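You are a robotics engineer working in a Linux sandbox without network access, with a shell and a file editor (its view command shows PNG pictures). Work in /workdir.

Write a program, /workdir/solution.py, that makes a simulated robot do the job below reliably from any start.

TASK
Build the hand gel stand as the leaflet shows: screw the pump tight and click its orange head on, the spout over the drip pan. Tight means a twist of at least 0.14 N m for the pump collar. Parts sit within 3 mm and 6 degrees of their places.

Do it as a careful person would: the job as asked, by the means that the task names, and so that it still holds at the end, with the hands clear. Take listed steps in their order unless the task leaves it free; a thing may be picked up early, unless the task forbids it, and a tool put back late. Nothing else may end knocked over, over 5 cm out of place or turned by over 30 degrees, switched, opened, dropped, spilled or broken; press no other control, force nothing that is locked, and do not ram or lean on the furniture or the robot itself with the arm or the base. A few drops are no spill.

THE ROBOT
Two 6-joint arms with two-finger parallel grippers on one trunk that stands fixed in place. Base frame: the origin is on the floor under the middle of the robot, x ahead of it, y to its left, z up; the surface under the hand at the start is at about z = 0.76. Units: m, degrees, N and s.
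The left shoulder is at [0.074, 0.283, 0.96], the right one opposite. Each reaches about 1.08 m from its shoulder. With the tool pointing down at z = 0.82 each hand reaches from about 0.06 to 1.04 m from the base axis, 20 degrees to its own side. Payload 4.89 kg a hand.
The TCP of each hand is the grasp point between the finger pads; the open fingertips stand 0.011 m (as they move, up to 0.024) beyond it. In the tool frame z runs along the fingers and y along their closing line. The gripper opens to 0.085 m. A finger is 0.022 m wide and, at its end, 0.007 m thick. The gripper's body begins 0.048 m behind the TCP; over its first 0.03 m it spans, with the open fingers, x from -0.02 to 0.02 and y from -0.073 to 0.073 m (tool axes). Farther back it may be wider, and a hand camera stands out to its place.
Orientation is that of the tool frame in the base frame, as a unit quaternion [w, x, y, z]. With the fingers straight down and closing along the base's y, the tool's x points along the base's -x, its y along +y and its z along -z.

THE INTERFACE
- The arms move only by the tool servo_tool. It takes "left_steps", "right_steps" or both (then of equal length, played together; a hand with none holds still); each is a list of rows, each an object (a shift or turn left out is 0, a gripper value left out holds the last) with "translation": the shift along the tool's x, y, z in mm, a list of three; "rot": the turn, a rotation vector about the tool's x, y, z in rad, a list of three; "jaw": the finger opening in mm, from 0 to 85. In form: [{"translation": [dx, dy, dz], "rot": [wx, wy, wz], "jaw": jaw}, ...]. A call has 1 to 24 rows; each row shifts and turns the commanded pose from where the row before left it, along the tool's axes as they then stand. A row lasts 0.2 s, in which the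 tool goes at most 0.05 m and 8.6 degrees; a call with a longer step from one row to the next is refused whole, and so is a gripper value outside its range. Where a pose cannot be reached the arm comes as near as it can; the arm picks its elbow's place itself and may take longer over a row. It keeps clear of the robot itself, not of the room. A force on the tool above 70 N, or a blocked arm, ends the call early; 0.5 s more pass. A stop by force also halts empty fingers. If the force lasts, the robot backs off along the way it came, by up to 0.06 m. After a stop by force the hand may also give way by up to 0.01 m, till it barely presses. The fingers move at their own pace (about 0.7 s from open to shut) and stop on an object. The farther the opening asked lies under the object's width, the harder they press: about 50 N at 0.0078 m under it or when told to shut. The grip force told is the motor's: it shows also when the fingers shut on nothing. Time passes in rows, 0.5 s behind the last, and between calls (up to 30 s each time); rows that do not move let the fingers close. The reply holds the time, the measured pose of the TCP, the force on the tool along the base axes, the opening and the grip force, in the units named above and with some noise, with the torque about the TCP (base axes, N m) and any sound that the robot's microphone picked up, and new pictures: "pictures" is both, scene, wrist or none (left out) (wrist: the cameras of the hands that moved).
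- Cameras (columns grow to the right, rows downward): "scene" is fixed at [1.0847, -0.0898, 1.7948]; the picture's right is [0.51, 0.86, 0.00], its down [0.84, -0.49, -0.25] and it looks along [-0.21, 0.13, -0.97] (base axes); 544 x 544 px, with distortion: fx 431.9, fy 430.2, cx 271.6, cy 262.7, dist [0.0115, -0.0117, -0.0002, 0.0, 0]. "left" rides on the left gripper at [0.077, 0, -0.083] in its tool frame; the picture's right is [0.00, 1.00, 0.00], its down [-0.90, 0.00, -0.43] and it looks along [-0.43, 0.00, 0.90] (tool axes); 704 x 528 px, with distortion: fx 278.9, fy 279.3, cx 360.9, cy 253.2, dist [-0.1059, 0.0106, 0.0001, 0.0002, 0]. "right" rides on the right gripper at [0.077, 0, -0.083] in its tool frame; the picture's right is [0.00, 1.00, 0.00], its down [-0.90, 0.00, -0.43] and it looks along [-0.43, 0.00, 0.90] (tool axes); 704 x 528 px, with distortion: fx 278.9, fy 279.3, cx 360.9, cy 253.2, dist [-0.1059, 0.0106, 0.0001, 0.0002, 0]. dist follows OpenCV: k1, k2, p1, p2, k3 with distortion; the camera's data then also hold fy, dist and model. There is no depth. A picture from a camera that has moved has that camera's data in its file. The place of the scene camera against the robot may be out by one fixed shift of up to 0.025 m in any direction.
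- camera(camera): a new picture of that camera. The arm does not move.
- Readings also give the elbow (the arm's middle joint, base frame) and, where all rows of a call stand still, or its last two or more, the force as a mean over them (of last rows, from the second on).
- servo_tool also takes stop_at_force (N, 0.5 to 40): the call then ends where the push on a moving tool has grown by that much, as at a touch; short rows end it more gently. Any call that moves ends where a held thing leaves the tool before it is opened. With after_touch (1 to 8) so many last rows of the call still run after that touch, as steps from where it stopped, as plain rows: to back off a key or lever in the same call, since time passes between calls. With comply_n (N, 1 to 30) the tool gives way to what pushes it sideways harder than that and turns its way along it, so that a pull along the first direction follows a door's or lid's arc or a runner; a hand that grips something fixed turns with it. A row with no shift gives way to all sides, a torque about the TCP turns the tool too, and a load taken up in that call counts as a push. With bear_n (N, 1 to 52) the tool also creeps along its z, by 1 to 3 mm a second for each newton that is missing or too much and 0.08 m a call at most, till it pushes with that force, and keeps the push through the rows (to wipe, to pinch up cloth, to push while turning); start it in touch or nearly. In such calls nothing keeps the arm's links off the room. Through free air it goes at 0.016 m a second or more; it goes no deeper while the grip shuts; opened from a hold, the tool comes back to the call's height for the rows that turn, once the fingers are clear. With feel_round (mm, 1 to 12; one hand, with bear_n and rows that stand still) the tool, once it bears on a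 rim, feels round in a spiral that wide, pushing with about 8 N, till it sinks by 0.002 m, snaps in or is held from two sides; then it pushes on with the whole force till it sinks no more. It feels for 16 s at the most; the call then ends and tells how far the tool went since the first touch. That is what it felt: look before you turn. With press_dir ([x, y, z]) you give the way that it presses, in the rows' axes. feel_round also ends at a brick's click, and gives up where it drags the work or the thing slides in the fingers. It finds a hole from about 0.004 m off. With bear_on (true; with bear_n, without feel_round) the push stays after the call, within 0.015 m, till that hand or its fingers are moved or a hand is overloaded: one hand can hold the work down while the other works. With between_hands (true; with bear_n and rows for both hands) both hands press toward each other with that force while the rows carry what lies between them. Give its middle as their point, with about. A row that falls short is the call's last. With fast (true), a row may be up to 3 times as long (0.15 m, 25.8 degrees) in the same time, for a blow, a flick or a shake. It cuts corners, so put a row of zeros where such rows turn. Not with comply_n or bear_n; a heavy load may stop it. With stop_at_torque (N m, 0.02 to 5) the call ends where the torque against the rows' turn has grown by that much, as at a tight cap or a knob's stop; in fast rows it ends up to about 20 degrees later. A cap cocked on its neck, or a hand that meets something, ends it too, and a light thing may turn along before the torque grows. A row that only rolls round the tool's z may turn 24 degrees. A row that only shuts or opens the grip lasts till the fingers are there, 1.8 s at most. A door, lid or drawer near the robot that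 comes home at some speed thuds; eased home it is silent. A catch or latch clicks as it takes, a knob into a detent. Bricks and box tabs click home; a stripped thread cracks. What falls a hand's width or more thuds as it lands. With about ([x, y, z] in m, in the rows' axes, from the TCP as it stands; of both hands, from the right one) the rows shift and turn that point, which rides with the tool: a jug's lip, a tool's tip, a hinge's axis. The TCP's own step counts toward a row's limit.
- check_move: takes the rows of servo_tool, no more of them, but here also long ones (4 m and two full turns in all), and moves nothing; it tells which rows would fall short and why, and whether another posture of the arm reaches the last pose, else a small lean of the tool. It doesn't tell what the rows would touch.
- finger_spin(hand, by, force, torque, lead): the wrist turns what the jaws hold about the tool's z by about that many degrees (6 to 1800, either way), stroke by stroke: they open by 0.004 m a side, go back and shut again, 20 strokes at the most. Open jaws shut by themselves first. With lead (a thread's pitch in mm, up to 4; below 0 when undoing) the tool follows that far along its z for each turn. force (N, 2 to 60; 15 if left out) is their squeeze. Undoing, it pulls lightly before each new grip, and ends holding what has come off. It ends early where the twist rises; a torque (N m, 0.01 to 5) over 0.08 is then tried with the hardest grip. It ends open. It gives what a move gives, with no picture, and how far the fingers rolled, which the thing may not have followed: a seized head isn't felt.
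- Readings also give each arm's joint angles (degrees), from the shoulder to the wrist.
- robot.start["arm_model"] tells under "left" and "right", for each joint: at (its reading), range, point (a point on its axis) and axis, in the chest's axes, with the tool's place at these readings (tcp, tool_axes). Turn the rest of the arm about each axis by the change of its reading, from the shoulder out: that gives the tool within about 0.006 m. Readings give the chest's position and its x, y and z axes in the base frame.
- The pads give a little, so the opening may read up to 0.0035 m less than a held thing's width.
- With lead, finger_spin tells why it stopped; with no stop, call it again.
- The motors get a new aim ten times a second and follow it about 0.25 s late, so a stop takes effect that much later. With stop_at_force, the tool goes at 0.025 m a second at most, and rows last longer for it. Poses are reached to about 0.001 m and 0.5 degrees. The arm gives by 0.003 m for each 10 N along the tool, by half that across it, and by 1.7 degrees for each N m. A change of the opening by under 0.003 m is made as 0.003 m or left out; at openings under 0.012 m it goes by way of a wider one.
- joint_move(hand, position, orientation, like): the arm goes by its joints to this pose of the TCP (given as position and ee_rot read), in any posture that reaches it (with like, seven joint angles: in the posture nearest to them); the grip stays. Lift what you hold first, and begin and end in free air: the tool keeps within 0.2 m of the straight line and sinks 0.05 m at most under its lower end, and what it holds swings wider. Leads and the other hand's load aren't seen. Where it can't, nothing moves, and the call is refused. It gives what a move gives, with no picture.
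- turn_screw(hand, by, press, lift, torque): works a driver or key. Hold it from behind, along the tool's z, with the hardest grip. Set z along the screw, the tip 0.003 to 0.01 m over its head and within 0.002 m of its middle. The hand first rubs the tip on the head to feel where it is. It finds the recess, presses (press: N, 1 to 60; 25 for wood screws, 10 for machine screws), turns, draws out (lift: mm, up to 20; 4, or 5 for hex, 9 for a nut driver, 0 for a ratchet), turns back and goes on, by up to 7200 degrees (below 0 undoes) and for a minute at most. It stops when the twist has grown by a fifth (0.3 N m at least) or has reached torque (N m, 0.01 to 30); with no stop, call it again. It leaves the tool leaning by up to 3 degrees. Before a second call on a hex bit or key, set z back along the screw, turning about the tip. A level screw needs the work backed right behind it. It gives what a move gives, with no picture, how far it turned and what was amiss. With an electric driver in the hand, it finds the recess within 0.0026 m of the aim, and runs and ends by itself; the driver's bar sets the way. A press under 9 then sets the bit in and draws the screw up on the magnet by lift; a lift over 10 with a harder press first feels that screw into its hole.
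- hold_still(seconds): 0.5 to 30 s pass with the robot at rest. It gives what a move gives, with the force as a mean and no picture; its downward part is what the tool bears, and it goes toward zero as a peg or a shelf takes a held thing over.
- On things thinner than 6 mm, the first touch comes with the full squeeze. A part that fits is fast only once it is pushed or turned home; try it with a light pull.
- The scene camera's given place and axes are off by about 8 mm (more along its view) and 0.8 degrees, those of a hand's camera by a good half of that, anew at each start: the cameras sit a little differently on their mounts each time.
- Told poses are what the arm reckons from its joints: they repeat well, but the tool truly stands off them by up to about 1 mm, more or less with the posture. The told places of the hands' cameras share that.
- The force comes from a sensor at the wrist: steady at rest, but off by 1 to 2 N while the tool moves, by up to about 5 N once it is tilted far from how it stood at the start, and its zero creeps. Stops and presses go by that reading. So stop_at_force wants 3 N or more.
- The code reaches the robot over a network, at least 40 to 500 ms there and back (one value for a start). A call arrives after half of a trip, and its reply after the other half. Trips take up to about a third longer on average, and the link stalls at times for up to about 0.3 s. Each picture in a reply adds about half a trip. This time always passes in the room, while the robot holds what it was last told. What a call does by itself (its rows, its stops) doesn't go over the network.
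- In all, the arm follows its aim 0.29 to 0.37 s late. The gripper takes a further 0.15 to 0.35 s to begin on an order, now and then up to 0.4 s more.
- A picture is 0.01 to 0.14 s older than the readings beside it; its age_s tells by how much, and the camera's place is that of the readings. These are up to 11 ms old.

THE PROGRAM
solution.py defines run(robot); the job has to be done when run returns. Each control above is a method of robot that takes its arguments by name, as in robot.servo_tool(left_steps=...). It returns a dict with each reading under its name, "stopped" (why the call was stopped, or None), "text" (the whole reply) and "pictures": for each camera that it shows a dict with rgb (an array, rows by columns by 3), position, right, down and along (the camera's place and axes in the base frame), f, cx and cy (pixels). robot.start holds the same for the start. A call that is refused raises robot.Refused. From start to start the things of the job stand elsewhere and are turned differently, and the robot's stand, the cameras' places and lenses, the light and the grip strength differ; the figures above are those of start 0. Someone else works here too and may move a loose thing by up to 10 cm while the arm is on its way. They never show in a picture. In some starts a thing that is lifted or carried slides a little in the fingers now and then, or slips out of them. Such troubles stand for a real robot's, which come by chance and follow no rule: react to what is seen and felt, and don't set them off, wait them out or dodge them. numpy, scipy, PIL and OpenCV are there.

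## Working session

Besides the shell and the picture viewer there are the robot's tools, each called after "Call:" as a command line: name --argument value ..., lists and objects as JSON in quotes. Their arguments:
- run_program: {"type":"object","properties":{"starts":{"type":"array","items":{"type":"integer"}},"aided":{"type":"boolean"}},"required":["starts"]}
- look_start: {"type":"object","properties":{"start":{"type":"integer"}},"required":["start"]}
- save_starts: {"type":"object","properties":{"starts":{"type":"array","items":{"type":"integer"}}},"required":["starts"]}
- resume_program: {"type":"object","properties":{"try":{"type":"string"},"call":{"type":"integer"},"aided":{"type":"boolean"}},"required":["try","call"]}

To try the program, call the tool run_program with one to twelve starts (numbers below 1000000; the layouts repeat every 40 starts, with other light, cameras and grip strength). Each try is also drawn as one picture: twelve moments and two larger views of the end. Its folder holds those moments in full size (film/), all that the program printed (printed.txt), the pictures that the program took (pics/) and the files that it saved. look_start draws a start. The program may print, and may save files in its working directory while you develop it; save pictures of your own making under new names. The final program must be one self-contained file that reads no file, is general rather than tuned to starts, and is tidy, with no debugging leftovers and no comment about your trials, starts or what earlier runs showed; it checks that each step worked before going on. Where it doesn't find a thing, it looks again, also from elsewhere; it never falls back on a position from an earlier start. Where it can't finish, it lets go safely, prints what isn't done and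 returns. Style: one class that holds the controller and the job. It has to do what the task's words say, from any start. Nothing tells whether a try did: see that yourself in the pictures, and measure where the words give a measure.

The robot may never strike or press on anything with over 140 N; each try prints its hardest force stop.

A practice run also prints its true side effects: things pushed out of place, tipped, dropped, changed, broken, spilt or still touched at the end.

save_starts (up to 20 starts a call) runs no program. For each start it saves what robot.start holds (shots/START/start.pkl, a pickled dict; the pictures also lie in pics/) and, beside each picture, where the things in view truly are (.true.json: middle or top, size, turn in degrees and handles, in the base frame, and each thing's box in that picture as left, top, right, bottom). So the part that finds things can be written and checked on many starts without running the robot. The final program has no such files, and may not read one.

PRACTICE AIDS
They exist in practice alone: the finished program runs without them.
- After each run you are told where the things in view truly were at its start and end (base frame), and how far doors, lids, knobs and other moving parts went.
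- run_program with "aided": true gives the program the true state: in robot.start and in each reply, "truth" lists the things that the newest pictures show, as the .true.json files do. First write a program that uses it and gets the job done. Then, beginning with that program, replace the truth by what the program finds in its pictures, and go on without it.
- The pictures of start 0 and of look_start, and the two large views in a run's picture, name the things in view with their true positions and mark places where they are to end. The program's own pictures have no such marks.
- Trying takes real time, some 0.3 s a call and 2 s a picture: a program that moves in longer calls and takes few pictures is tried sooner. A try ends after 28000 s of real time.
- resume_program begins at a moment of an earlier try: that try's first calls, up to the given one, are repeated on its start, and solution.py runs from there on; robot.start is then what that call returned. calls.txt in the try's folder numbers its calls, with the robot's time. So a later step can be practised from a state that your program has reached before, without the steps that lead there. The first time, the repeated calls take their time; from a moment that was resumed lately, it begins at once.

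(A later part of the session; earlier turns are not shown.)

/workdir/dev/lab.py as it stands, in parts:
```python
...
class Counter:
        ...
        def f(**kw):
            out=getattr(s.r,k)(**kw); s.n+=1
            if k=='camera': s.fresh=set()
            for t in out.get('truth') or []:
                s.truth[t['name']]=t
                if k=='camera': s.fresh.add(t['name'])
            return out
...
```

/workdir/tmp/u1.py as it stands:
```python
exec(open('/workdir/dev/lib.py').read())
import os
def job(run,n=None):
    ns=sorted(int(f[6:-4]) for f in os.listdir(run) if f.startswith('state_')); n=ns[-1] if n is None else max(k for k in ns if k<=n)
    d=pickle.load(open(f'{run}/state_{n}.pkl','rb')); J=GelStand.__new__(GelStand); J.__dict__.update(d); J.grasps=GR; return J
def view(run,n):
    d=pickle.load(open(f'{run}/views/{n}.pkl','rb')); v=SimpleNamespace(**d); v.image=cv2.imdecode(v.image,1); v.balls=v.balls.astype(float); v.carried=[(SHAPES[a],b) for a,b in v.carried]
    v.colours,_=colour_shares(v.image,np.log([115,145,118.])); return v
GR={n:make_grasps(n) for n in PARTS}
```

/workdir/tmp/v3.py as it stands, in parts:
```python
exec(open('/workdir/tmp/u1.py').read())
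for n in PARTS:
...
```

```bash
cd /workdir; ls runs/043_start32/views | sort -n | awk -F. '$1>255 && $1<330' | tr '\n' ' '; cat > tmp/v1.py <<'E'
exec(open('/workdir/tmp/u1.py').read())
run='runs/043_start32'
ns=[n for n in sorted(int(f[:-4]) for f in os.listdir(run+'/views')) if 258<n<300][:9]
ims=[]
for n in ns:
    v=view(run,n); im=cv2.resize(v.image[...,::-1].copy(),(528,396)); cv2.putText(im,str(n),(5,20),0,.7,(0,0,255),2); ims.append(im)
while len(ims)%3: ims.append(ims[0]*0)
cv2.imwrite('tmp/o.png',np.vstack([np.hstack(ims[k:k+3]) for k in range(0,len(ims),3)]))
E
python tmp/v1.py; cat src/a_model.py
```

```text
257.pkl 259.pkl 264.pkl 266.pkl 273.pkl 276.pkl 282.pkl 284.pkl 286.pkl 292.pkl 295.pkl 297.pkl 303.pkl 306.pkl 309.pkl 312.pkl 315.pkl 319.pkl 324.pkl 327.pkl 329.pkl """Builds the hand gel stand: finds the parts with the cameras, fits them in the leaflet's order, screws the pump
tight and clicks its head on.  Lengths are in mm, angles in degrees, poses are 4 x 4 matrices in the base frame."""
import collections
import contextlib
import itertools
from types import SimpleNamespace

import cv2
import numpy as np
from numpy.linalg import inv, norm
from scipy.ndimage import gaussian_filter1d, map_coordinates
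from scipy.sparse.csgraph import dijkstra
from scipy.spatial.transform import Rotation

# ---------------------------------------------------------------------------------------------------- geometry
X, Y, Z = np.eye(3)


def pose(position=(0, 0, 0), rotation=np.eye(3)):
    position, rotation = np.asarray(position, float), np.asarray(rotation, float)
    T = np.zeros(np.broadcast_shapes(position.shape[:-1], rotation.shape[:-2]) + (4, 4))
    T[..., :3, :3], T[..., :3, 3], T[..., 3, 3] = rotation, position, 1
    return T


def twist(step):
    """The pose for a shift (first three numbers) and a rotation vector (last three)."""
    step = np.asarray(step, float)
    rotation = Rotation.from_rotvec(step[..., 3:].reshape(-1, 3), degrees=True).as_matrix()
    return pose(step[..., :3], rotation.reshape(step.shape[:-1] + (3, 3)))


def untwist(T):
    return np.r_[T[:3, 3], Rotation.from_matrix(T[:3, :3]).as_rotvec(degrees=True)]


def turn(axis, angle):
    return twist(np.multiply.outer(angle, np.r_[0, 0, 0, axis]))


def apply(T, points):
    points = np.asarray(points, float)
    if points.ndim == 1:
        return T[..., :3, :3] @ points + T[..., :3, 3]
    return points @ T[..., :3, :3].swapaxes(-1, -2) + T[..., None, :3, 3]


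def unit(vector):
    vector = np.asarray(vector, float)
    return vector / np.maximum(norm(vector, axis=-1, keepdims=True), 1e-9)


def angle_between(a, b):
    return np.degrees(np.arccos(np.clip((unit(a) * unit(b)).sum(-1), -1, 1)))


def align(way, goal):
    """The smallest turn that brings one direction onto another."""
    axis = np.cross(way, goal)
    return turn(unit(axis) if norm(axis) > 1e-6 else X, angle_between(way, goal))


def apart(A, B):
    """Distance and angle between two poses."""
    step = untwist(inv(A) @ B)
    return norm(step[:3]), norm(step[3:])


def between(A, B, shares):
    step = untwist(inv(A) @ B)
    return A @ twist(np.multiply.outer(shares, step))


def lattice(*axes):
    return np.array(list(itertools.product(*map(np.atleast_1d, axes))), float).reshape(-1, len(axes))


# ------------------------------------------------------------------------------------------------------ shapes
NAVY, ORANGE, WHITE, GREEN, LABEL, GREY, PLAIN, HOLE = range(8)
TABLE = 760.0
BOARD = 10.5


def block(x, y, z, colour, kind='box'):
    """One piece of a shape.  A span is (from, to), or a half width."""
    spans = [(-s, s) if np.isscalar(s) else sorted(s) for s in (x, y, z)]
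    return SimpleNamespace(spans=spans, colour=colour, kind=kind)


def disc(radius, z, colour, x=0, y=0):
    return block((x - radius, x + radius), (y - radius, y + radius), z, colour, 'round')


def inside(shape, points):
    q = (points[:, None] - shape.centre) / shape.half
    within = (abs(q) < 1).all(2) & (~shape.round | (q[..., 0] ** 2 + q[..., 1] ** 2 < 1))
    return within[:, shape.solid].any(1) & ~within[:, shape.colour == HOLE].any(1)


def distance(shape, points):
    """Distance of points from the shape, whose small holes count as filled."""
    nearest = np.full(len(points), np.inf)
    for k in np.flatnonzero(shape.solid | ((shape.colour == HOLE) & (shape.half[:, 0] > 20))):
        x, y, z = abs(points - shape.centre[k]).T
        a, b, c = shape.half[k]
        x, y = (np.hypot(x, y) - a, np.full_like(y, -1e3)) if shape.round[k] else (x - a, y - b)
        if shape.solid[k]:
            outer = np.sqrt(np.maximum(x, 0) ** 2 + np.maximum(y, 0) ** 2 + np.maximum(z - c, 0) ** 2)
            nearest = np.minimum(nearest, outer + np.minimum(np.maximum(np.maximum(x, y), z - c), 0))
        else:
            nearest = np.maximum(nearest, np.minimum(-np.maximum(x, y), points[:, 2] - shape.centre[k, 2] + c))
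    return nearest


def hidden(shape, eye, points):
    """Which points the shape hides from the eye (all in the shape's frame)."""
    length = norm(points - eye, axis=1)
    half = shape.half + np.where(shape.colour == HOLE, 0.1, -0.1)[:, None]
    start = (eye - shape.centre) / half
    way = ((points - eye) / length[:, None] + 1e-12)[:, None] / half
    low, high = (-1 - start) / way, (1 - start) / way
    enter, leave = np.minimum(low, high).max(2), np.maximum(low, high).min(2)
    a = way[..., 0] ** 2 + way[..., 1] ** 2
    b = way[..., 0] * start[:, 0] + way[..., 1] * start[:, 1]
    root = np.sqrt(np.maximum(b * b - a * (start[:, 0] ** 2 + start[:, 1] ** 2 - 1), 0))
    enter = np.maximum(np.where(shape.round, np.maximum(enter, (-b - root) / a), enter), 0)
    leave = np.minimum(np.where(shape.round, np.minimum(leave, (root - b) / a), leave), length[:, None] - 0.6)
    hit = leave[:, shape.solid] > enter[:, shape.solid] + 1e-3
    for k in np.flatnonzero(shape.colour == HOLE):
        hit &= (enter[:, [k]] > enter[:, shape.solid]) | (leave[:, [k]] < leave[:, shape.solid])
    return hit.any(1)


def make_shape(pieces, spacing=2.0):
    """A solid made of boxes and upright cylinders, with points along its edges and on its surface."""
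    spans = np.array([p.spans for p in pieces], float)
    shape = SimpleNamespace(centre=spans.mean(2), half=np.ptp(spans, axis=2) / 2,
                            colour=np.array([p.colour for p in pieces]),
                            round=np.array([p.kind == 'round' for p in pieces]),
                            paint=np.array([p.kind == 'paint' for p in pieces]))
    shape.solid = (shape.colour != HOLE) & ~shape.paint
    shape.tint = LABEL if LABEL in shape.colour else shape.colour[0]
    shape.low, shape.high = spans[shape.solid, :, 0].min(0), spans[shape.solid, :, 1].max(0)
    shape.middle, shape.radius = (shape.low + shape.high) / 2, norm(shape.high - shape.low) / 2
    edges, skin = [], []
    for k, (centre, half) in enumerate(zip(shape.centre, shape.half)):
        fine = [np.linspace(-1, 1, int(2 * h / spacing) + 2)[1:-1] for h in half]
        coarse = [np.linspace(-1, 1, 2 * int(h / spacing + 1) + 1)[1::2] for h in half]
        if shape.round[k]:
            a = np.linspace(0, 2 * np.pi, max(8, int(2 * np.pi * half[0] / spacing)), endpoint=False)
            rim = np.c_[np.cos(a), np.sin(a), 0 * a]
            lines = [(rim + side * Z, np.cross(Z, rim), rim) for side in (-1, 1)]
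            faces = [(rim[::2] + z * Z, rim[::2]) for z in coarse[2]]
            lid = lattice(coarse[0], coarse[1], 0)
            faces += [(lid[norm(lid, axis=1) < 1] + side * Z, side * Z) for side in (-1, 1)]
        else:
            lines = [(np.roll(lattice(fine[i], (-1, 1), (-1, 1)), i, 1), np.roll(X, i), np.roll(Y, i))
                     for i in range(3)]
            faces = [(np.roll(lattice(side, coarse[i - 2], coarse[i - 1]), i, 1), side * np.roll(X, i))
                     for i in range(3) for side in (-1, 1)]
        for spot, along, across in lines:
            spot = centre + spot * half
            filled = sum(inside(shape, spot + 0.1 * (i * across + j * np.cross(along, across))).astype(int)
                         for i in (-1, 1) for j in (-1, 1))
            keep = (filled % 2 == 1) | (shape.paint[k] & (filled == 2))
            edges.append(np.c_[spot, along + 0 * spot][keep])
        for spot, normal in faces if shape.solid[k] else ():
            spot = centre + spot * half
            keep = inside(shape, spot - 0.1 * normal) & ~inside(shape, spot + 0.1 * normal)
            skin.append(np.c_[spot, normal + 0 * spot, np.full(len(spot), shape.colour[k])][keep])
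    shape.edge, shape.edge_way = np.hsplit(np.concatenate(edges), 2)
    skin = np.concatenate(skin)
    shape.skin, shape.normal, shape.skin_colour = skin[:, :3], skin[:, 3:6], skin[:, 6].astype(int)
    for k in np.flatnonzero(shape.paint):
        shape.skin_colour[(abs(shape.skin - shape.centre[k]) < shape.half[k] + 0.01).all(1)] = shape.colour[k]
    shape.balls = np.c_[shape.skin[::6], np.full(len(shape.skin[::6]), 3.0)]
    return shape


# The parts stand as they do when built in: z is up and x points from the post to the drip pan.
SHAPES = {
    'foot': make_shape([block((-26, 160), 67.9, (2, 24), GREY), block(10.5, 10.5, (5, 24), HOLE),
                        block((88.7, 147.3), 53.2, (17, 24), HOLE)], 3),
    'pan': make_shape([block(27.9, 51.9, (0, 3.4), GREY)]
                      + [block((25.2 * s, 27.9 * s), 51.9, (3.4, 20.3), GREY) for s in (-1, 1)]
                      + [block(25.2, (49.2 * s, 51.9 * s), (3.4, 20.3), GREY) for s in (-1, 1)]),
    'grid': make_shape([block(24, 47.9, (10, 13), NAVY), block(2, 15.5, (13, 28.6), NAVY)]
                       + [block(22, (43.6 * s, 46.1 * s), (0, 10), NAVY) for s in (-1, 1)]
                       + [block((6 * s, 19 * s), (y - 2, y + 2), (10, 13), HOLE)
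                          for s in (-1, 1) for y in range(-40, 41, 8)]),
    'post': make_shape([block(9.6, 9.6, (0, 190), GREY)]),
    'cradle': make_shape([block((-14.8, 29), 14.8, (0, 29.5), NAVY), block((28.2, 83.8), 27.9, (0, 29.5), NAVY),
                          block(10.5, 10.5, (0, 29.5), HOLE), block((31, 81), 25, (0, 29.5), HOLE)]),
    'sleeve': make_shape([block(13.7, 13.7, (0, 55.9), ORANGE), block(10.5, 10.5, (0, 55.9), HOLE)]),
    'bottle': make_shape([block(24, 19.3, (3, 83.2), WHITE), block(19.3, 24, (3, 83.2), WHITE)]
                         + [disc(4.7, (3, 83.2), WHITE, x, y) for x in (-19.3, 19.3) for y in (-19.3, 19.3)]
                         + [disc(13, (3, 100.6), WHITE), disc(13.5, (100.6, 110.1), WHITE),
                            disc(9.8, (20, 110.1), HOLE), block(19.2, 24, (32.3, 77.2), LABEL, 'paint'),
                            block(24, 19.2, (32.3, 77.2), LABEL, 'paint')]),
    'ring': make_shape([block(14.8, 14.8, (0, 19.6), NAVY), block((14.8, 40), 12, (0, 5.7), NAVY),
                        disc(24, (0, 5.7), NAVY, 56), block(10.5, 10.5, (0, 19.6), HOLE),
                        disc(14.3, (0, 5.7), HOLE, 56)]),
    'pump': make_shape([disc(16.9, (0, 18.9), WHITE), disc(7.8, (18.9, 23.3), WHITE), disc(5, (23.3, 40.5), WHITE),
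                        disc(2.5, (-79.4, 0), WHITE)]),
    'head': make_shape([disc(13, (0, 11.7), ORANGE), disc(14.2, (11.7, 18.4), ORANGE),
                        block((10, 49.5), 4.6, (12.4, 17.5), ORANGE), block((43.5, 49.5), 3.5, (7.2, 12.4), ORANGE)]),
    'sign': make_shape([block(14.8, 14.8, (0, 25.6), NAVY), block(2.5, 54.7, (25.6, 88.9), NAVY),
                        block(2.5, 54.7, (25.6, 41.2), WHITE, 'paint')]),
    # The board carries the post's holder and two wooden blocks.
    'board': make_shape([block(154.5, 339.5, (0, BOARD), GREEN), block((-117, -73), (-172, -128), (BOARD, 40.3), PLAIN),
                         block((-115, -75), (130, 170), (BOARD, 96.5), PLAIN),
                         block((-104, -86), (256, 274), (BOARD, 24), PLAIN)], 5),
    'leaflet': make_shape([block(1, 210, (0, 297), WHITE)], 6),
    # Room to keep out of: beyond the board's ends (a scale and a spray bottle; packs of wipes and a tub), and more.
    'beside': make_shape([block((-118, 58), (367, 593), (0, 21), PLAIN), block((-500, -250), (630, 900), (0, 290), PLAIN),
                          block((-250, 250), (620, 900), (0, 50), PLAIN), block((-110, 400), (-740, -420), (0, 60), PLAIN),
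                          block((-220, 400), (-740, -465), (0, 155), PLAIN), block(600, (-1300, -740), (0, 330), PLAIN)], 200),
    'easel': make_shape([block((-back, 2), 214, (-5, top), PLAIN)
                         for back, top in ((175, 115), (115, 195), (55, 265), (10, 302))], 50),
    'unseen room': make_shape([block((330, 1500), 1500, (-500, 0), PLAIN)], 400),
    'hand room': make_shape([block((-80, 110), 90, (-330, 30), PLAIN)], 50),
}


def symmetries(count, over=None):
    """Turns that leave a part as it was: so many about its z and, with a height, also end over end."""
    turns = list(turn(Z, np.arange(count) * 360 / count))
    return np.array(turns + ([T @ pose(over * Z) @ turn(X, 180) for T in turns] if over else []))


def part(seat, gates, same, rests, grips, carrying=(), push=4):
    """seat: its place in the foot's frame.  gates: what it slips into or over on its way down, and how far above the
    seat.  same: its symmetries.  rests: which of its directions can point up as it lies about.  grips: closing axis,
    width and points to pinch.  carrying: more grips, which only serve to put it elsewhere.  push: the force, in N,
    with which it may be pushed through a gate."""
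    return SimpleNamespace(seat=pose(seat), gates=gates, rise=gates[0][1], same=same, rests=unit(rests), push=push,
                           grips=[(*grip, True) for grip in grips] + [(*grip, False) for grip in carrying])


def radial(width, spots, angles):
    """Grips on something round and upright, with the closing axis turned from y by each of the angles."""
    return [(turn(Z, angle)[:3, 1], width, spots) for angle in angles]


# In the leaflet's order.
PARTS = {
    'pan': part((118, 0, 17.7), [('foot', 7)], symmetries(2), [Z, -Z, X, Y],
                [(X, 55.8, lattice(0, (-30, 0, 30), (12, 16))), (X, 2.7, lattice(26.5, (-24, 24), 14)),
                 (Y, 2.7, lattice((-13, -5, 5, 13), 50.5, 14))], [(Z, 20.3, lattice(0, (-45, 45), 10.2))]),
    'grid': part((118, 0, 21.5), [('pan', 17), ('pan', 7)], symmetries(2), [Z, (0.58, 0, -0.82), (0.98, 0, 0.2)],
                 [(X, 4, lattice(0, (-6, 0, 6), 22.5)), (Y, 31, lattice(0, 0, 23))],
                 [(X, 48, lattice(0, (-30, 0, 30), 11.5))]),
    'post': part((0, 0, 5), [('foot', 19)], symmetries(4, 190), [Z, X],
                 [(X, 19.8, lattice(0, 0, (95, 130, 155, 172)))]),
    'cradle': part((0, 0, 24.4), [('post', 171), ('foot', 0)], symmetries(1, 29.5), [Z, (0.29, 0.96, 0)],
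                   [(Y, 29.6, lattice((-6, 4, 14), 0, (15, 22))), (Y, 55.8, lattice((42, 56, 70), 0, (13, 20))),
                    (X, 2.8, lattice(82.4, (-8, 0, 8), (17, 25)))]),
    'sleeve': part((0, 0, 54.2), [('post', 141), ('foot', 0)], symmetries(4, 55.9), [Z, X],
                   [(X, 27.4, lattice(0, (-8, 0, 8), (20, 32, 44)))], [(Z, 55.9, lattice(0, 0, 28))]),
    'bottle': part((56, 0, 24), [('cradle', 29)], symmetries(4), [Z, X],
                   [(X, 48, lattice(0, (-10, 0, 10), (45, 58, 72)))] + radial(27, lattice(0, 0, 97), (0, 30, 60)),
                   push=13),
    'ring': part((0, 0, 110.8), [('post', 85), ('bottle', 23)], symmetries(1),
                 [Z, (-0.21, 0, -0.98), (0.13, 0.99, 0), (0.13, -0.99, 0)],
                 [(Y, 29.6, lattice((-7, 0, 7), 0, (11, 15))), (X, 29.6, lattice(0, (-5, 5), 15))]
                 + radial(48, lattice(56, 0, 7), (-30, 0, 30))),
    'pump': part((56, 0, 125), [('bottle', 90), ('bottle', 9)], symmetries(24), [X],
                 [(X, 33.8, lattice(0, (-4, 0, 4), (7, 10.5, 14)))],
                 [(X, 10, lattice(0, 0, 37)), (X, 5, lattice(0, 0, (-20, -40)))]),
    'head': part((56, 0, 150), [('pump', 10)], symmetries(1), [Z, -Z, (-0.2, 0.97, 0.1), (-0.2, -0.97, 0.1)],
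                 radial(28.4, lattice(0, 0, (10, 14)), range(-60, 61, 20)),
                 [(Y, 9.2, lattice(32, 0, 15)), (X, 63.7, lattice(17.6, 0, (11, 15)))]),
    'sign': part((0, 0, 173.6), [('post', 22)], symmetries(2), [Z, (0.98, 0, -0.19), (0, 0.54, 0.84)],
                 [(X, 5, lattice(0, (-40, 0, 40), (60, 78))), (Y, 29.6, lattice((-8, 0, 8), 0, (6, 12, 18))),
                  (X, 29.6, lattice(0, (-6, 0, 6), (12, 18)))]),
}
PLAINEST_FIRST = ('cradle', 'sign', 'bottle', 'grid', 'ring', 'pan', 'pump', 'sleeve', 'head', 'post')
COLLAR = 33.8
PITCH = 3.0
THREAD = 6.0
```

View /workdir/tmp/o.png

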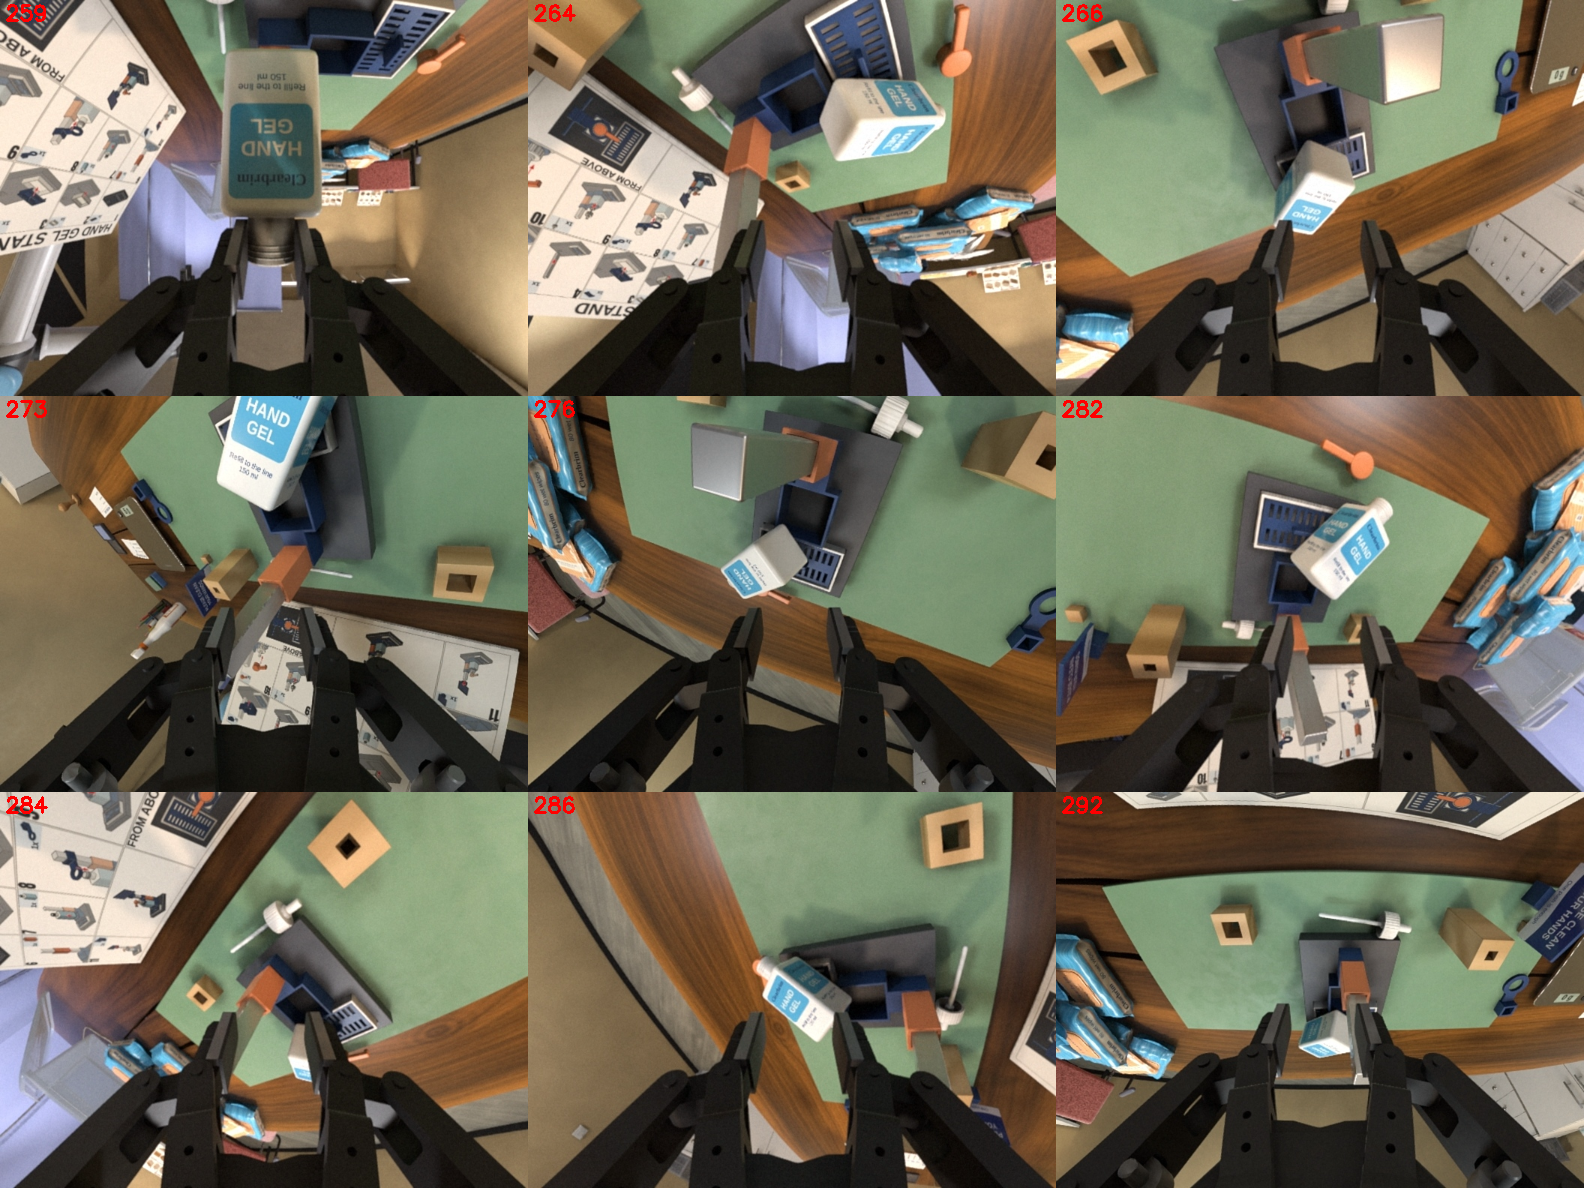

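```bash
cd /workdir; for k in 38 41; do echo == $k; sed -n '/MARK sleeve/,/MARK bottle/p' runs/043_start$k/log.txt | cut -c1-250; done
```

```text
== 38
[197 561] MARK sleeve
[201 572]   locate sleeve right 0.78/404 [ 607.9 -286.4  774.7] moved 2.5 tilt 91.0 err[ 0.6 -0.   0.2]
[204 579]   leg sleeve right final w 27.4 cost 15 tilt 45>45 last 0.75/175 all 0.82 [-0.1  0.1 -0.1 -1.1  0.   0.1]
[209 592]   hold sleeve gap 27.7/16 | 0.83/79 [ 0.2  0.4  0.2 -0.4  3.7 -0.1] | 0.83/81 [ 0.1  0.4  0.3 -0.5  4.6 -0.1] err[-0.2  1.  -0.5]
[214 604]   hold sleeve gap 27.7/16 | 0.83/79 [ 0.2 -0.4  0.3 -0.   1.8  0.2] | 0.86/73 [ 1.  -0.5  1.4  0.2 -3.8  0.1] err[-0.8  0.8 -1. ]
[214 604]   measure 2 | foot 0.83/300 [1.2 0.5 0.2] err[2.4 1.9 0.4] | post 0.74/482 [-0.3 -0.9  0.7 -0.1 -0.3 -0.3] err[ 1.4  0.7 -0.1]
[216 607]   hold sleeve gap 27.7/17 | 0.83/79 [ 0.1 -0.2  0.2  0.1 -0.2 -0.1] | 0.87/75 [ 0.2 -0.1  0.7  0.1 -2.  -0.2] err[-0.6  0.2 -0.2]
[216 607]   measure 3 | foot 0.77/407 [-0.1 -0.   0. ] err[2.3 1.8 0.4] | post 0.74/719 [-0.4 -1.5  1.  -0.3 -0.2 -0.4] err[1.2 0.4 0.1]
[219 614]   lower sleeve aside [0. 0.] h 142.3 off [-1.3 -0.4] F [-0.9 -0.7  1.3] stop
[223 622]   lower sleeve aside [-1.1 -0. ] h 142.7 off [-2.4 -0.8] F [-1.  -0.6  1.9] stop
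[227 631]   lower sleeve aside [ 0.  -1.1] h 142.4 off [-1.1 -1.1] F [-0.1  0.   1.7] stop
[232 642]   lower sleeve aside [-0.   1.1] h 142.6 off [-0.6  0.3] F [-1.2 -0.6  2.5] stop
[236 650]   lower sleeve aside [1.1 0. ] h 142.5 off [-0.1 -0.6] F [-0.9 -0.8  1.9] stop
[243 666]   lower sleeve aside [-1.1 -1.1] h 131.6 off [-2.5 -2.6] F [-0.7 -0.9  2. ] stop
[248 678]   lower sleeve aside [-1.1  1.1] h 142.5 off [-2.8  0.4] F [-1.2 -0.2  1.6] stop
[252 687]   lower sleeve aside [ 1.1 -1.1] h 140.8 off [-0.4 -1.9] F [-1.6 -0.6  2.4] stop
[257 698]   lower sleeve aside [1.1 1.1] h 142.5 off [-0.3  0.9] F [-1.4 -0.8  2. ] stop
[261 707]   lower sleeve aside [-2.2 -0. ] h 142.4 off [-3.5 -1.2] F [-1.7 -1.1  2.3] stop
[266 718]   lower sleeve aside [ 0.  -2.2] h 140.5 off [-0.7 -3. ] F [-1.8 -1.   2.5] stop
[269 726]   lower sleeve aside [-0.   2.2] h 142.9 off [-1.   1.9] F [-1.5 -0.7  2.4] stop
[273 735]   lower sleeve aside [2.2 0. ] h 142.4 off [ 1.4 -0.9] F [-1.5 -0.1  1.6] stop
[278 748]   hold sleeve gap 27.7/16 | 0.75/76 [-0.   0.1 -0.1  0.1 -1.7 -0.5] | 0.84/75 [ 0.2  0.5  0.1  0.  -2.8 -0.5] err[-0.9  1.  -0.1]
[282 760] MARK sleeve
[286 770]   locate sleeve right 0.92/352 [ 608.4 -286.1  774.1] moved 1.3 tilt 90.3 err[ 1.   0.2 -0.1]
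[289 776]   leg sleeve right final w 27.4 cost 22 tilt 44>45 last 0.91/181 all 0.91 [ 0.   0.4 -0.2  0.3 -0.  -0. ]
[294 789]   hold sleeve gap 27.7/21 | 0.82/75 [ 0.2 -0.1  0.2 -0.3  1.3 -0.2] | 0.82/75 [ 0.6 -0.1  0.5 -0.3 -0.1 -0.2] err[-0.2  0.6 -0.7]
[299 800]   hold sleeve gap 27.7/20 | 0.77/78 [ 0.2 -0.1  0.1  0.2  0.9 -0.3] | 0.86/76 [ 0.4 -0.1  0.8  0.2  1.4 -0.4] err[0.4 0.8 0.2]
[299 800]   measure 2 | foot 0.76/259 [ 0.2 -0.3  0. ] err[2.5 1.6 0.4] | post 0.74/514 [-0.3 -1.   0.6 -0.2 -0.4 -0.7] err[ 1.3  0.5 -0.2]
[302 805]   hold sleeve gap 27.7/21 | 0.91/76 [ 0.  -0.   0.   0.   0.5 -0.1] | 0.91/76 [-0.1 -0.   0.2  0.   0.7 -0.1] err[ 0.1  0.8 -0.8]
[302 805]   measure 3 | foot 0.76/375 [-0.1 -0.1 -0. ] err[2.4 1.5 0.4] | post 0.72/746 [-0.3 -1.2  0.6 -0.3 -0.3 -0.7] err[ 1.2  0.4 -0.3]
[308 830]   lower sleeve aside [0. 0.] h 1.0 off [-0.5 -0.9] F [-1.4  0.   2.1] stop
[310 834] MARK sleeve
[315 849]   measure 2 | foot 0.77/369 [-0.6 -0.2 -0.4] err[1.8 0.9 0.5] | sleeve 0.75/427 [-0.2  0.1  0.7  0.4 -0.1  0.1] err[1.3 0.9 0.1]
[315 849] CHECK sleeve True [0.2 0.7 0.5]
[315 849] MARK bottle
== 41
[404 1103] MARK sleeve
[409 1117]   locate sleeve right 0.92/524 [ 793.2 -172.5  770.6] moved 0.5 tilt 0.1 err[ 0.2 -0.5 -0.4]
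[412 1123]   leg sleeve right final w 27.4 cost 15 tilt 30>30 last 0.87/198 all 0.91 [ 0.1  0.1  0.3 -0.  -0.1  0. ]
[417 1134]   hold sleeve gap 27.5/16 | 0.92/169 [-0.2  0.1 -0.1 -0.1  0.2 -0.4] | 0.92/168 [-0.   0.1 -0.6 -0.1  0.2 -0.4] err[ 0.4 -0.2 -0.2]
[421 1140]   hold sleeve gap 27.5/16 | 0.89/165 [-0.1 -0.  -0.1 -0.3 -0.3 -0. ] | 0.90/164 [-0.2 -0.  -0.2 -0.3 -0.2  0. ] err[ 1.2  0.2 -0.5]
[421 1140]   measure 2 | foot 0.89/503 [ 0.6 -0.8  0.1] err[ 0.7 -0.3  0.1] | post 0.79/440 [ 1.2  0.1  0.1 -0.2 -0.4 -0.2] err[ 1.3  0.1 -0.8]
[423 1143]   hold sleeve gap 27.5/17 | 0.86/172 [-0.1  0.4 -0.1 -0.1  0.3 -0. ] | 0.86/172 [-0.1  0.4 -0.3 -0.1  0.4  0. ] err[-0.1  0.1 -0.3]
[423 1143]   measure 3 | foot 0.87/727 [0.2 0.3 0. ] err[0.8 0.1 0.1] | post 0.77/588 [ 1.  -0.1  0.3 -0.1 -0.4  0. ] err[ 1.2  0.2 -0.7]
[429 1166]   lower sleeve aside [0. 0.] h 3.7 off [-0.4  0.4] F [-1.1 -2.2  0.7] stop
[433 1174]   lower sleeve aside [-1.1 -0. ] h 3.7 off [-1.2  0.4] F [-1.1 -2.1  1.2] stop
[437 1182]   lower sleeve aside [ 0.  -1.1] h 3.7 off [-0.1 -0.6] F [-0.7 -1.1  0.6] stop
[441 1189]   lower sleeve aside [-0.   1.1] h 3.8 off [0.1 0.1] F [-1.1 -1.4  0.4] stop
[445 1197]   lower sleeve aside [1.1 0. ] h 3.8 off [1.2 0.3] F [-1.5 -1.8 -0.3] stop
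[449 1205]   lower sleeve aside [-1.1 -1.1] h 4.0 off [-0.6 -0.7] F [-0.7 -0.8  1. ] stop
[454 1216]   lower sleeve aside [-1.1  1.1] h 3.5 off [-0.7  0.4] F [-0.4 -1.7  0.1] stop
[458 1224]   lower sleeve aside [ 1.1 -1.1] h 4.0 off [ 0.7 -0.4] F [-1.5 -1.5  0.8] stop
[463 1234]   lower sleeve aside [1.1 1.1] h 3.8 off [0.8 1.6] F [-1.2 -2.6  0.6] stop
[468 1244]   lower sleeve aside [-2.2 -0. ] h 3.7 off [-2.2 -0.2] F [-0.2 -1.8  1. ] stop
[473 1254]   lower sleeve aside [ 0.  -2.2] h 3.7 off [ 0.3 -1.1] F [-3.1 -0.3  0.2] stop
[479 1267]   lower sleeve aside [-0.   2.2] h 3.8 off [0.1 1.8] F [-1.  -3.4 -0.1] stop
[484 1277]   lower sleeve aside [2.2 0. ] h 4.2 off [ 1.9 -0.1] F [-4.2 -2.2  1.2] stop
[490 1297]   hold sleeve gap 27.5/17 | 0.54/171 [ 0.3 -0.1  0.1  0.4 -1.  -0. ] | 0.94/174 [ 1.6 -0.   1.6  0.4  1.1 -0.3] err[0.1 0.  0.3]
[494 1308] MARK sleeve
[502 1330]   locate sleeve left 0.85/505 [ 793.8 -172.3  770.7] moved 1.4 tilt 0.2 err[-0.1 -0.2 -0.4]
[505 1336]   leg sleeve left final w 27.4 cost 17 tilt 30>30 last 0.82/187 all 0.85 [ 0.3  0.1  0.5 -0.   0.   0.2]
[510 1348]   hold sleeve gap 27.5/17 | 0.77/165 [-0.2  0.2 -0.  -0.4 -0.2 -0. ] | 0.74/160 [-1.4  0.2  0.4 -0.4  1.1 -0. ] err[-0.  -0.3 -0.4]
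[515 1355]   hold sleeve gap 27.5/17 | 0.69/167 [-0.  -0.1  0.  -0.6 -0.6 -0. ] | 0.61/162 [-0.2 -0.1 -0.3 -0.4  1.4  0.2] err[ 0.8  0.4 -0.2]
[515 1355]   measure 2 | foot 0.70/503 [-0.3 -0.4 -0.1] err[ 0.6 -0.4  0.1] | post 0.70/426 [ 1.6 -0.3 -0.5 -0.2 -0.5 -1.2] err[ 1.4 -0.4 -1.4]
[517 1358]   hold sleeve gap 27.5/17 | 0.72/168 [ 0.2  0.   0.1 -0.1 -0.1 -0. ] | 0.67/164 [-0.4 -0.1  0.4 -0.3  1.2 -0. ] err[ 0.1  0.7 -0.3]
[517 1358]   measure 3 | foot 0.71/721 [ 0.1 -0.  -0. ] err[ 0.7 -0.5  0.3] | post 0.70/574 [ 1.5 -0.3 -0.5 -0.2 -0.4 -1.3] err[ 1.4 -0.4 -1.3]
[524 1383]   lower sleeve aside [0. 0.] h 0.9 off [-0.4  0.3] F [ 0.4 -0.3  2. ] stop
[526 1388] MARK sleeve
[531 1403]   measure 2 | foot 0.84/494 [-0.5  0.3  0. ] err[ 0.2 -0.2  0.3] | sleeve 0.78/400 [-0.7 -0.2  0.4 -0.2  0.1  0.9] err[ 0.5 -0.3 -0.2]
[531 1403] CHECK sleeve True [0.6 0.4 1. ]
[531 1403] MARK bottle
```

```bash
cd /workdir; for k in 41; do echo == $k; sed -n '/MARK pan/,/MARK post/p' runs/043_start$k/log.txt | cut -c1-230; done; grep -B8 -A8 TROUBLE runs/043_start35/log.txt | cut -c1-230
```

```text
== 41
[59 190] MARK pan
[67 220]   locate pan left 0.89/1294 [1002.7   13.2  768.5] moved 1.6 tilt 13.1 err[ 0.  -0.8 -0.6]
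[67 220] SLIDE -225
[71 233]   leaflet 0.56/444 [594.4  90.6 761.8] [-0.1  3.   1.6 -0.1 -0.3 -0.2]
[85 281]   leaflet 0.57/455 [ 593.2 -133.9  764.3] [-0.  -0.7  2.5 -0.3 -0.9  0. ]
[85 281]   slid [  -2.3 -221.5    3.9]
[85 281] TROUBLE room had to be made for the pan ['install', 'pick']
[85 281] MARK pan
[92 302]   locate pan left 0.85/1291 [1002.6   13.3  768.5] moved 0.1 tilt 13.2 err[-0.1 -0.7 -0.7]
[95 311]   leg pan left STAGE [840.5 304.5 770.3] up [0. 0. 1.] w 2.7 cost 25 tilt 32>45 last 0.57/560 all 0.77 [-0.1 -0.2  0.2  0.1 -0.1 -0. ]
[100 323]   hold pan gap 2.7/38 | 0.81/464 [-0.6  0.2 -0.3 -0.   0.6  0.1] | 0.63/456 [-1.1  0.3  0.9  1.1  0.3 -0.2] err[ 0.6  0.1 -0.6]
[102 328]   hold pan gap 2.7/38 | 0.78/463 [-0.4  0.3 -0.2  0.4  0.1  0.5] | 0.76/457 [-0.7  0.3 -0.4  0.7 -1.4  0.4] err[-0.7  0.   0.2]
[106 340] MARK pan
[110 349]   review low ['pump 0.26/126']
[110 349]   locate pan left 0.86/1323 [841.3 304.5 770.7] moved 1.1 tilt 0.2 err[ 0.3 -0.5 -0.1]
[114 359]   leg pan left final w 2.7 cost 19 tilt 15>15 last 0.83/670 all 0.85 [ 0.2  0.1  0.3 -0.   0.   0. ]
[119 370]   hold pan gap 2.7/38 | 0.81/607 [-0.4  0.4 -0.  -0.   0.1  0.2] | 0.74/598 [-1.4  1.1  1.2  0.7  0.6  0.7] err[ 0.2 -0.3 -0.5]
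[123 378]   hold pan gap 3.2/38 | 0.24/617 [0.  0.1 0.1 0.5 0.7 0. ] | 0.25/635 [ 3.8  0.   2.   0.5 -4.  -0.1] | 0.43/634 [ 0.3 -0.2  7.8  0.  -3.3  1. ] err[-0.8 -0.8  6.5]
[123 378] TROUBLE the pan does not sit in the hand as it should ['install', 'insert', 'line_up', 'check_hold', 'check_hold']
[124 382] HEARD thud
[124 382] STOPPED stopped in row 11 (left hand): the held thing left the tool; the commanded pose is now the measured one
[124 382] LOSE pan [843.1 305.  888. ] err[  8.1  -6.  117.1]
[143 438] FOUND pan [835.7 310.7 771.2] err[ 0.7 -0.4  0.4]
[143 438] MARK pan
[150 460]   locate pan left 0.85/1322 [835.3 310.7 770.7] moved 0.6 tilt 0.1 err[ 0.3 -0.3 -0.1]
[153 469]   leg pan left final w 2.7 cost 25 tilt 15>15 last 0.82/670 all 0.85 [ 0.1 -0.   0.5 -0.  -0.1  0. ]
[158 480]   hold pan gap 2.7/39 | 0.77/598 [-0.   0.4  0.1 -0.4 -0.4 -0. ] | 0.77/594 [-0.3  0.4  0.8 -0.2 -0.3  0. ] err[0.7 0.2 0.3]
[162 488]   hold pan gap 3.2/39 | 0.31/605 [-0.4 -0.3 -0.3 -0.6  0.3  0.7] | 0.70/621 [ 1.7 -0.4  1.5 -1.6 -3.9  0.7] err[-0.1  0.5  0.2]
[162 488]   measure 2 | foot 0.75/787 [-0.1  0.3  0.1] err[0.4 0.  0.3]
[164 492]   hold pan gap 3.2/38 | 0.71/626 [ 0.1 -0.1 -0.2 -0.5  0.3 -0.5] | 0.71/627 [ 0.4  0.  -0.8 -0.6  0.4 -0.5] err[0.4 0.1 0.3]
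[164 492]   measure 3 | foot 0.78/1019 [-0.1  0.2 -0. ] err[0.3 0.2 0.3]
[167 501]   lower pan aside [0. 0.] h 0.4 off [-0.4 -0.1] F [ 0.6 -1.1  1.1] stop
[169 505] MARK pan
[174 515]   measure 2 | foot 0.81/712 [0.1 0.  0. ] err[0.4 0.2 0.3] | pan 0.86/1234 [-0.5 -0.7  0.3  0.2 -0.3  0.2] err[-0.1 -0.5  0.5]
[174 515] CHECK pan True [0.9 0.3 0.4]
[174 515] MARK grid
[182 537] LOSE pump [ 693.6 -111.8  787.4] err[-8.8  4.2  0.6]
[182 537]   review low ['pump 0.23/244']
[182 537] FOUND pump [ 702.1 -114.9  786.2] err[-0.1  1.  -1. ]
[182 537]   locate grid right 0.80/2171 [ 778.5 -270.   770.8] moved 1.1 tilt 0.3 err[0.5 0.  0.1]
[185 548]   leg grid right STAGE [ 740.3 -265.5  770.7] up [0. 0. 1.] w 4.0 cost 22 tilt 0>0 last 0.76/988 all 0.80 [ 0.1 -0.  -0.2  0.1  0.1 -0. ]
[190 559]   hold grid gap 4.9/41 | 0.74/664 [-0.1 -0.1 -0.1 -0.4  0.4  0.1] | 0.73/664 [-0.  -0.1 -0.2 -0.4  0.6  0.1] err[-0.2 -0.1 -1. ]
[192 562]   hold grid gap 4.9/41 | 0.72/662 [-0.2  0.  -0.2 -0.3  0.1 -0.2] | 0.71/647 [-0.2  0.  -0.5 -0.3  0.1 -0.2] err[ 0.1  0.  -0.5]
[196 574] MARK grid
[204 594]   locate grid left 0.78/2324 [ 740.4 -266.2  770.8] moved 0.4 tilt 0.3 err[ 0.4 -0.1  0.1]
[208 604]   leg grid left final w 4.0 cost 15 tilt 30>30 last 0.77/963 all 0.78 [ 0.2 -0.   0.1 -0.3 -0.3 -0. ]
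[213 616]   hold grid gap 4.9/41 | 0.65/711 [0.1 0.4 0.1 0.  0.  0.1] | 0.66/713 [0.  0.4 0.4 0.  0.  0.1] | 0.66/713 [0.  0.4 0.4 0.  0.  0.1] err[-0.1  0.1  0.1]
[218 627]   hold grid gap 4.9/41 | 0.52/721 [-0.1  0.1  0.1 -0.5  1.3 -0.1] | 0.58/707 [-3.2  0.2  6.5 -0.1 -0.7  0.2] | 0.59/708 [-3.   0.1  6.3 -0.1 -1.   0.3] err[-0.1 -0.9  3.6]
[218 627]   measure 2 | foot 0.83/488 [ 0.1 -0.2 -0.1] err[ 0.5 -0.   0.3] | pan 0.79/891 [-0.4 -0.4  0.4  0.  -0.2 -0. ] err[ 0.1 -0.6  0.6]
[220 631]   hold grid gap 4.9/41 | 0.53/721 [-0.1  0.   0.1  0.  -0.  -0.1] | 0.52/709 [-2.9  0.1  5.2  0.3 -0.7  0.1] | 0.56/700 [-5.   0.1  8.9 -0.  -1.3 -0. ] err[ 0.1 -0.4  3.9]
[220 631]   measure 3 | foot 0.81/932 [-0.1 -0.3 -0. ] err[ 0.4 -0.3  0.3] | pan 0.78/1091 [-0.4  0.   0.5 -0.3 -0.1 -0.1] err[ 0.1 -0.4  0.6]
[224 644]   lower grid aside [0. 0.] h 5.9 off [ 0.  -0.1] F [1.6 0.4 1.8] stop
[227 651]   lower grid aside [-1.1  0. ] h 5.8 off [-0.9 -0.2] F [1.1 0.2 2. ] stop
[230 658]   lower grid aside [-0.  -1.1] h 5.9 off [ 0.1 -0.9] F [0.6 0.7 1.8] stop
[233 666]   lower grid aside [0.  1.1] h 6.0 off [-0.1  1.1] F [1.3 0.2 1.6] stop
[236 673]   lower grid aside [ 1.1 -0. ] h 5.8 off [1.1 0.2] F [0.8 0.3 2.2] stop
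[239 680]   lower grid aside [-1.1 -1.1] h 5.7 off [-0.9 -0.9] F [1.4 0.5 1.4] stop
[242 687]   lower grid aside [-1.1  1.1] h 5.6 off [-0.9  0.6] F [1.  0.  1.1] stop
[246 698]   lower grid aside [ 1.1 -1.1] h 4.3 off [ 1.3 -1.9] F [0.6 0.6 2.1] stop
[251 710]   lower grid aside [1.1 1.1] h 4.2 off [0.9 1.1] F [0.7 0.3 2.5] stop
[255 721]   lower grid aside [-2.2  0. ] h 4.2 off [-1.6  0.8] F [ 2.  -0.3  2.8] stop
[260 733]   lower grid aside [-0.  -2.2] h 4.3 off [ 0.4 -2.4] F [1.  0.6 1.5] stop
[264 744]   lower grid aside [0.  2.2] h 4.1 off [0.2 1.2] F [ 1.1 -0.1  1.7] stop
[269 756]   lower grid aside [ 2.2 -0. ] h 4.3 off [2.3 0. ] F [0.4 0.9 2.2] stop
[273 767]   hold grid gap 4.9/41 | 0.33/709 [-0.   0.1  0.1  0.4  0.7 -0.1] | 0.59/694 [-5.1  0.4 10.9  0.3  0.2  0.3] | 0.66/812 [4.5 0.3 5.9 0.2 0.  0.1] err[ 7.6 -7.5  0. ]
[277 779] MARK grid
[281 789] LOSE grid [840.3 303.9 771.7] err[ 8.3 -7.   1. ]
[281 789] FOUND grid [832.7 310.9 770.4] err[ 0.7 -0.1 -0.3]
[285 801]   locate grid left 0.67/2319 [832.9 310.8 771. ] moved 10.2 tilt 0.5 err[ 0.9 -0.1  0.3]
[288 808]   leg grid left final w 31.0 cost 17 tilt 15>15 last 0.73/968 all 0.69 [ 0.  -0.1 -0.1 -0.3  0.4  0. ]
[293 820]   hold grid gap 32.1/17 | 0.36/880 [ 0.4  0.2  0.5  0.2 -1.   0.1] | 0.62/914 [ 0.9  0.3  3.9 -0.1 -0.1 -0. ] | 0.62/914 [ 0.5  0.3  4.5 -0.1 -0.1 -0. ] err[-0.3  0.1 -0.6]
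[298 832]   hold grid gap 32.1/17 | 0.37/912 [-0.2  0.1  0.1  0.5 -0.3  0.1] | 0.70/928 [ 0.1  0.   3.1 -0.1 -0.3 -0.1] err[-0.   0.5  0.2]
[298 832]   measure 2 | foot 0.70/485 [0.1 0.1 0.2] err[ 0.5 -0.1  0.2] | pan 0.68/1127 [ 0.3  0.2  1.1 -0.  -0.  -0.1] err[-0.2 -0.8  1.1]
[300 834]   hold grid gap 32.1/17 | 0.67/918 [ 0.  -0.   0.   0.2 -0.1  0.1] | 0.67/918 [-0.  -0.   0.1  0.2 -0.1  0.1] err[ 0.1  0.4 -0.4]
[300 834]   measure 3 | foot 0.79/714 [-0.2  0.2 -0.1] err[0.3 0.  0.2] | pan 0.76/1410 [ 0.8  0.9  0.3 -0.5 -0.3 -0.1] err[ 0.1 -0.1  0.4]
[306 851]   lower grid aside [0. 0.] h 0.4 off [ 0.6 -0.7] F [ 0.2 -0.7  1.7] stop
[308 855] MARK grid
[312 865]   measure 2 | foot 0.78/718 [-0.2 -0.1 -0. ] err[ 0.1 -0.1  0.3] | grid 0.67/1963 [ 1.5  0.5 -0.1 -0.1 -0.  -0. ] err[ 0.6  0.3 -0. ]
[312 865] CHECK grid True [ 1.6 -0.1  0.1]
[312 865] MARK post
[221 600]   lower sleeve aside [ 1.1 -0. ] h 0.2 off [-0.1  0.8] F [0.6 0.8 2.4] stop
[223 604] MARK sleeve
[229 617]   measure 2 | foot 0.85/503 [-0.5  0.3 -0. ] err[-0.5 -1.1  0.6] | sleeve 0.86/411 [-0.2 -1.   0.3  0.   0.4  0.3] err[-0.5 -0.3  0.1]
[229 617] CHECK sleeve True [1.  0.3 0.5]
[229 617] MARK bottle
[233 628]   locate bottle right 0.69/1141 [ 674.3 -411.2  795.7] moved 0.6 tilt 83.4 err[-0.1 -1.3  0.2]
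[236 637]   leg bottle right final w 48.0 cost 12 tilt 39>45 last 0.72/570 all 0.71 [ 0.2 -0.1 -0.1  0.  -0.1  0. ]
[241 648]   hold bottle gap 48.4/20 | 0.23/448 [-0.2  0.   0.   0.5 -1.  -0.7] | 0.28/444 [-2.2 -0.1  0.5  0.5 -0.7 -0.9] | 0.41/493 [-7.9 -0.6 13.2  0.6 -7.2 -0.5] err[ 0.3  0.4 30.2]
[241 648] TROUBLE the bottle does not sit in the hand as it should ['install', 'pick', 'check_hold', 'check_hold']
[243 652]   hold bottle gap 48.4/20 | 0.25/450 [-0.2 -0.1  0.1  0.3 -0.9 -0.6] | 0.26/445 [-1.7  0.2  0.3  0.1 -1.3 -1.1] | 0.41/492 [-7.8 -0.6 13.1  0.5 -7.2 -0.1] err[ 0.1  0.3 30.1]
[246 660] MARK bottle
[250 670] LOSE bottle [ 674.6 -411.2  825.1] err[ 1.3 -1.2 29.6]
[271 730] FOUND bottle [ 674.3 -412.6  787.8] err[-0.4 -1.4  0.5]
[275 745]   locate bottle right 0.64/1263 [ 674.2 -412.9  788.1] moved 28.6 tilt 74.7 err[-0.5 -1.7  1. ]
[279 757]   leg bottle right final w 27.0 cost 15 tilt 42>45 last 0.74/615 all 0.67 [ 0.  -0.1 -0.1  0.1 -0.1  0.1]
[284 769]   hold bottle gap 26.1/17 | 0.67/618 [ 0.3  0.4  0.   0.7 -0.5  0.1] | 0.67/619 [ 0.7  0.5 -1.2  0.7 -1.1 -0.1] err[-0.8 -0.7 -0.1]
[290 782]   hold bottle gap 26.1/18 | 0.77/620 [ 0.5 -0.2  0.2  0.1 -0.1  0.2] | 0.79/620 [ 0.5 -0.2  0.7  0.1  0.   0.2] err[ 0.7 -0.6  0.8]
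```

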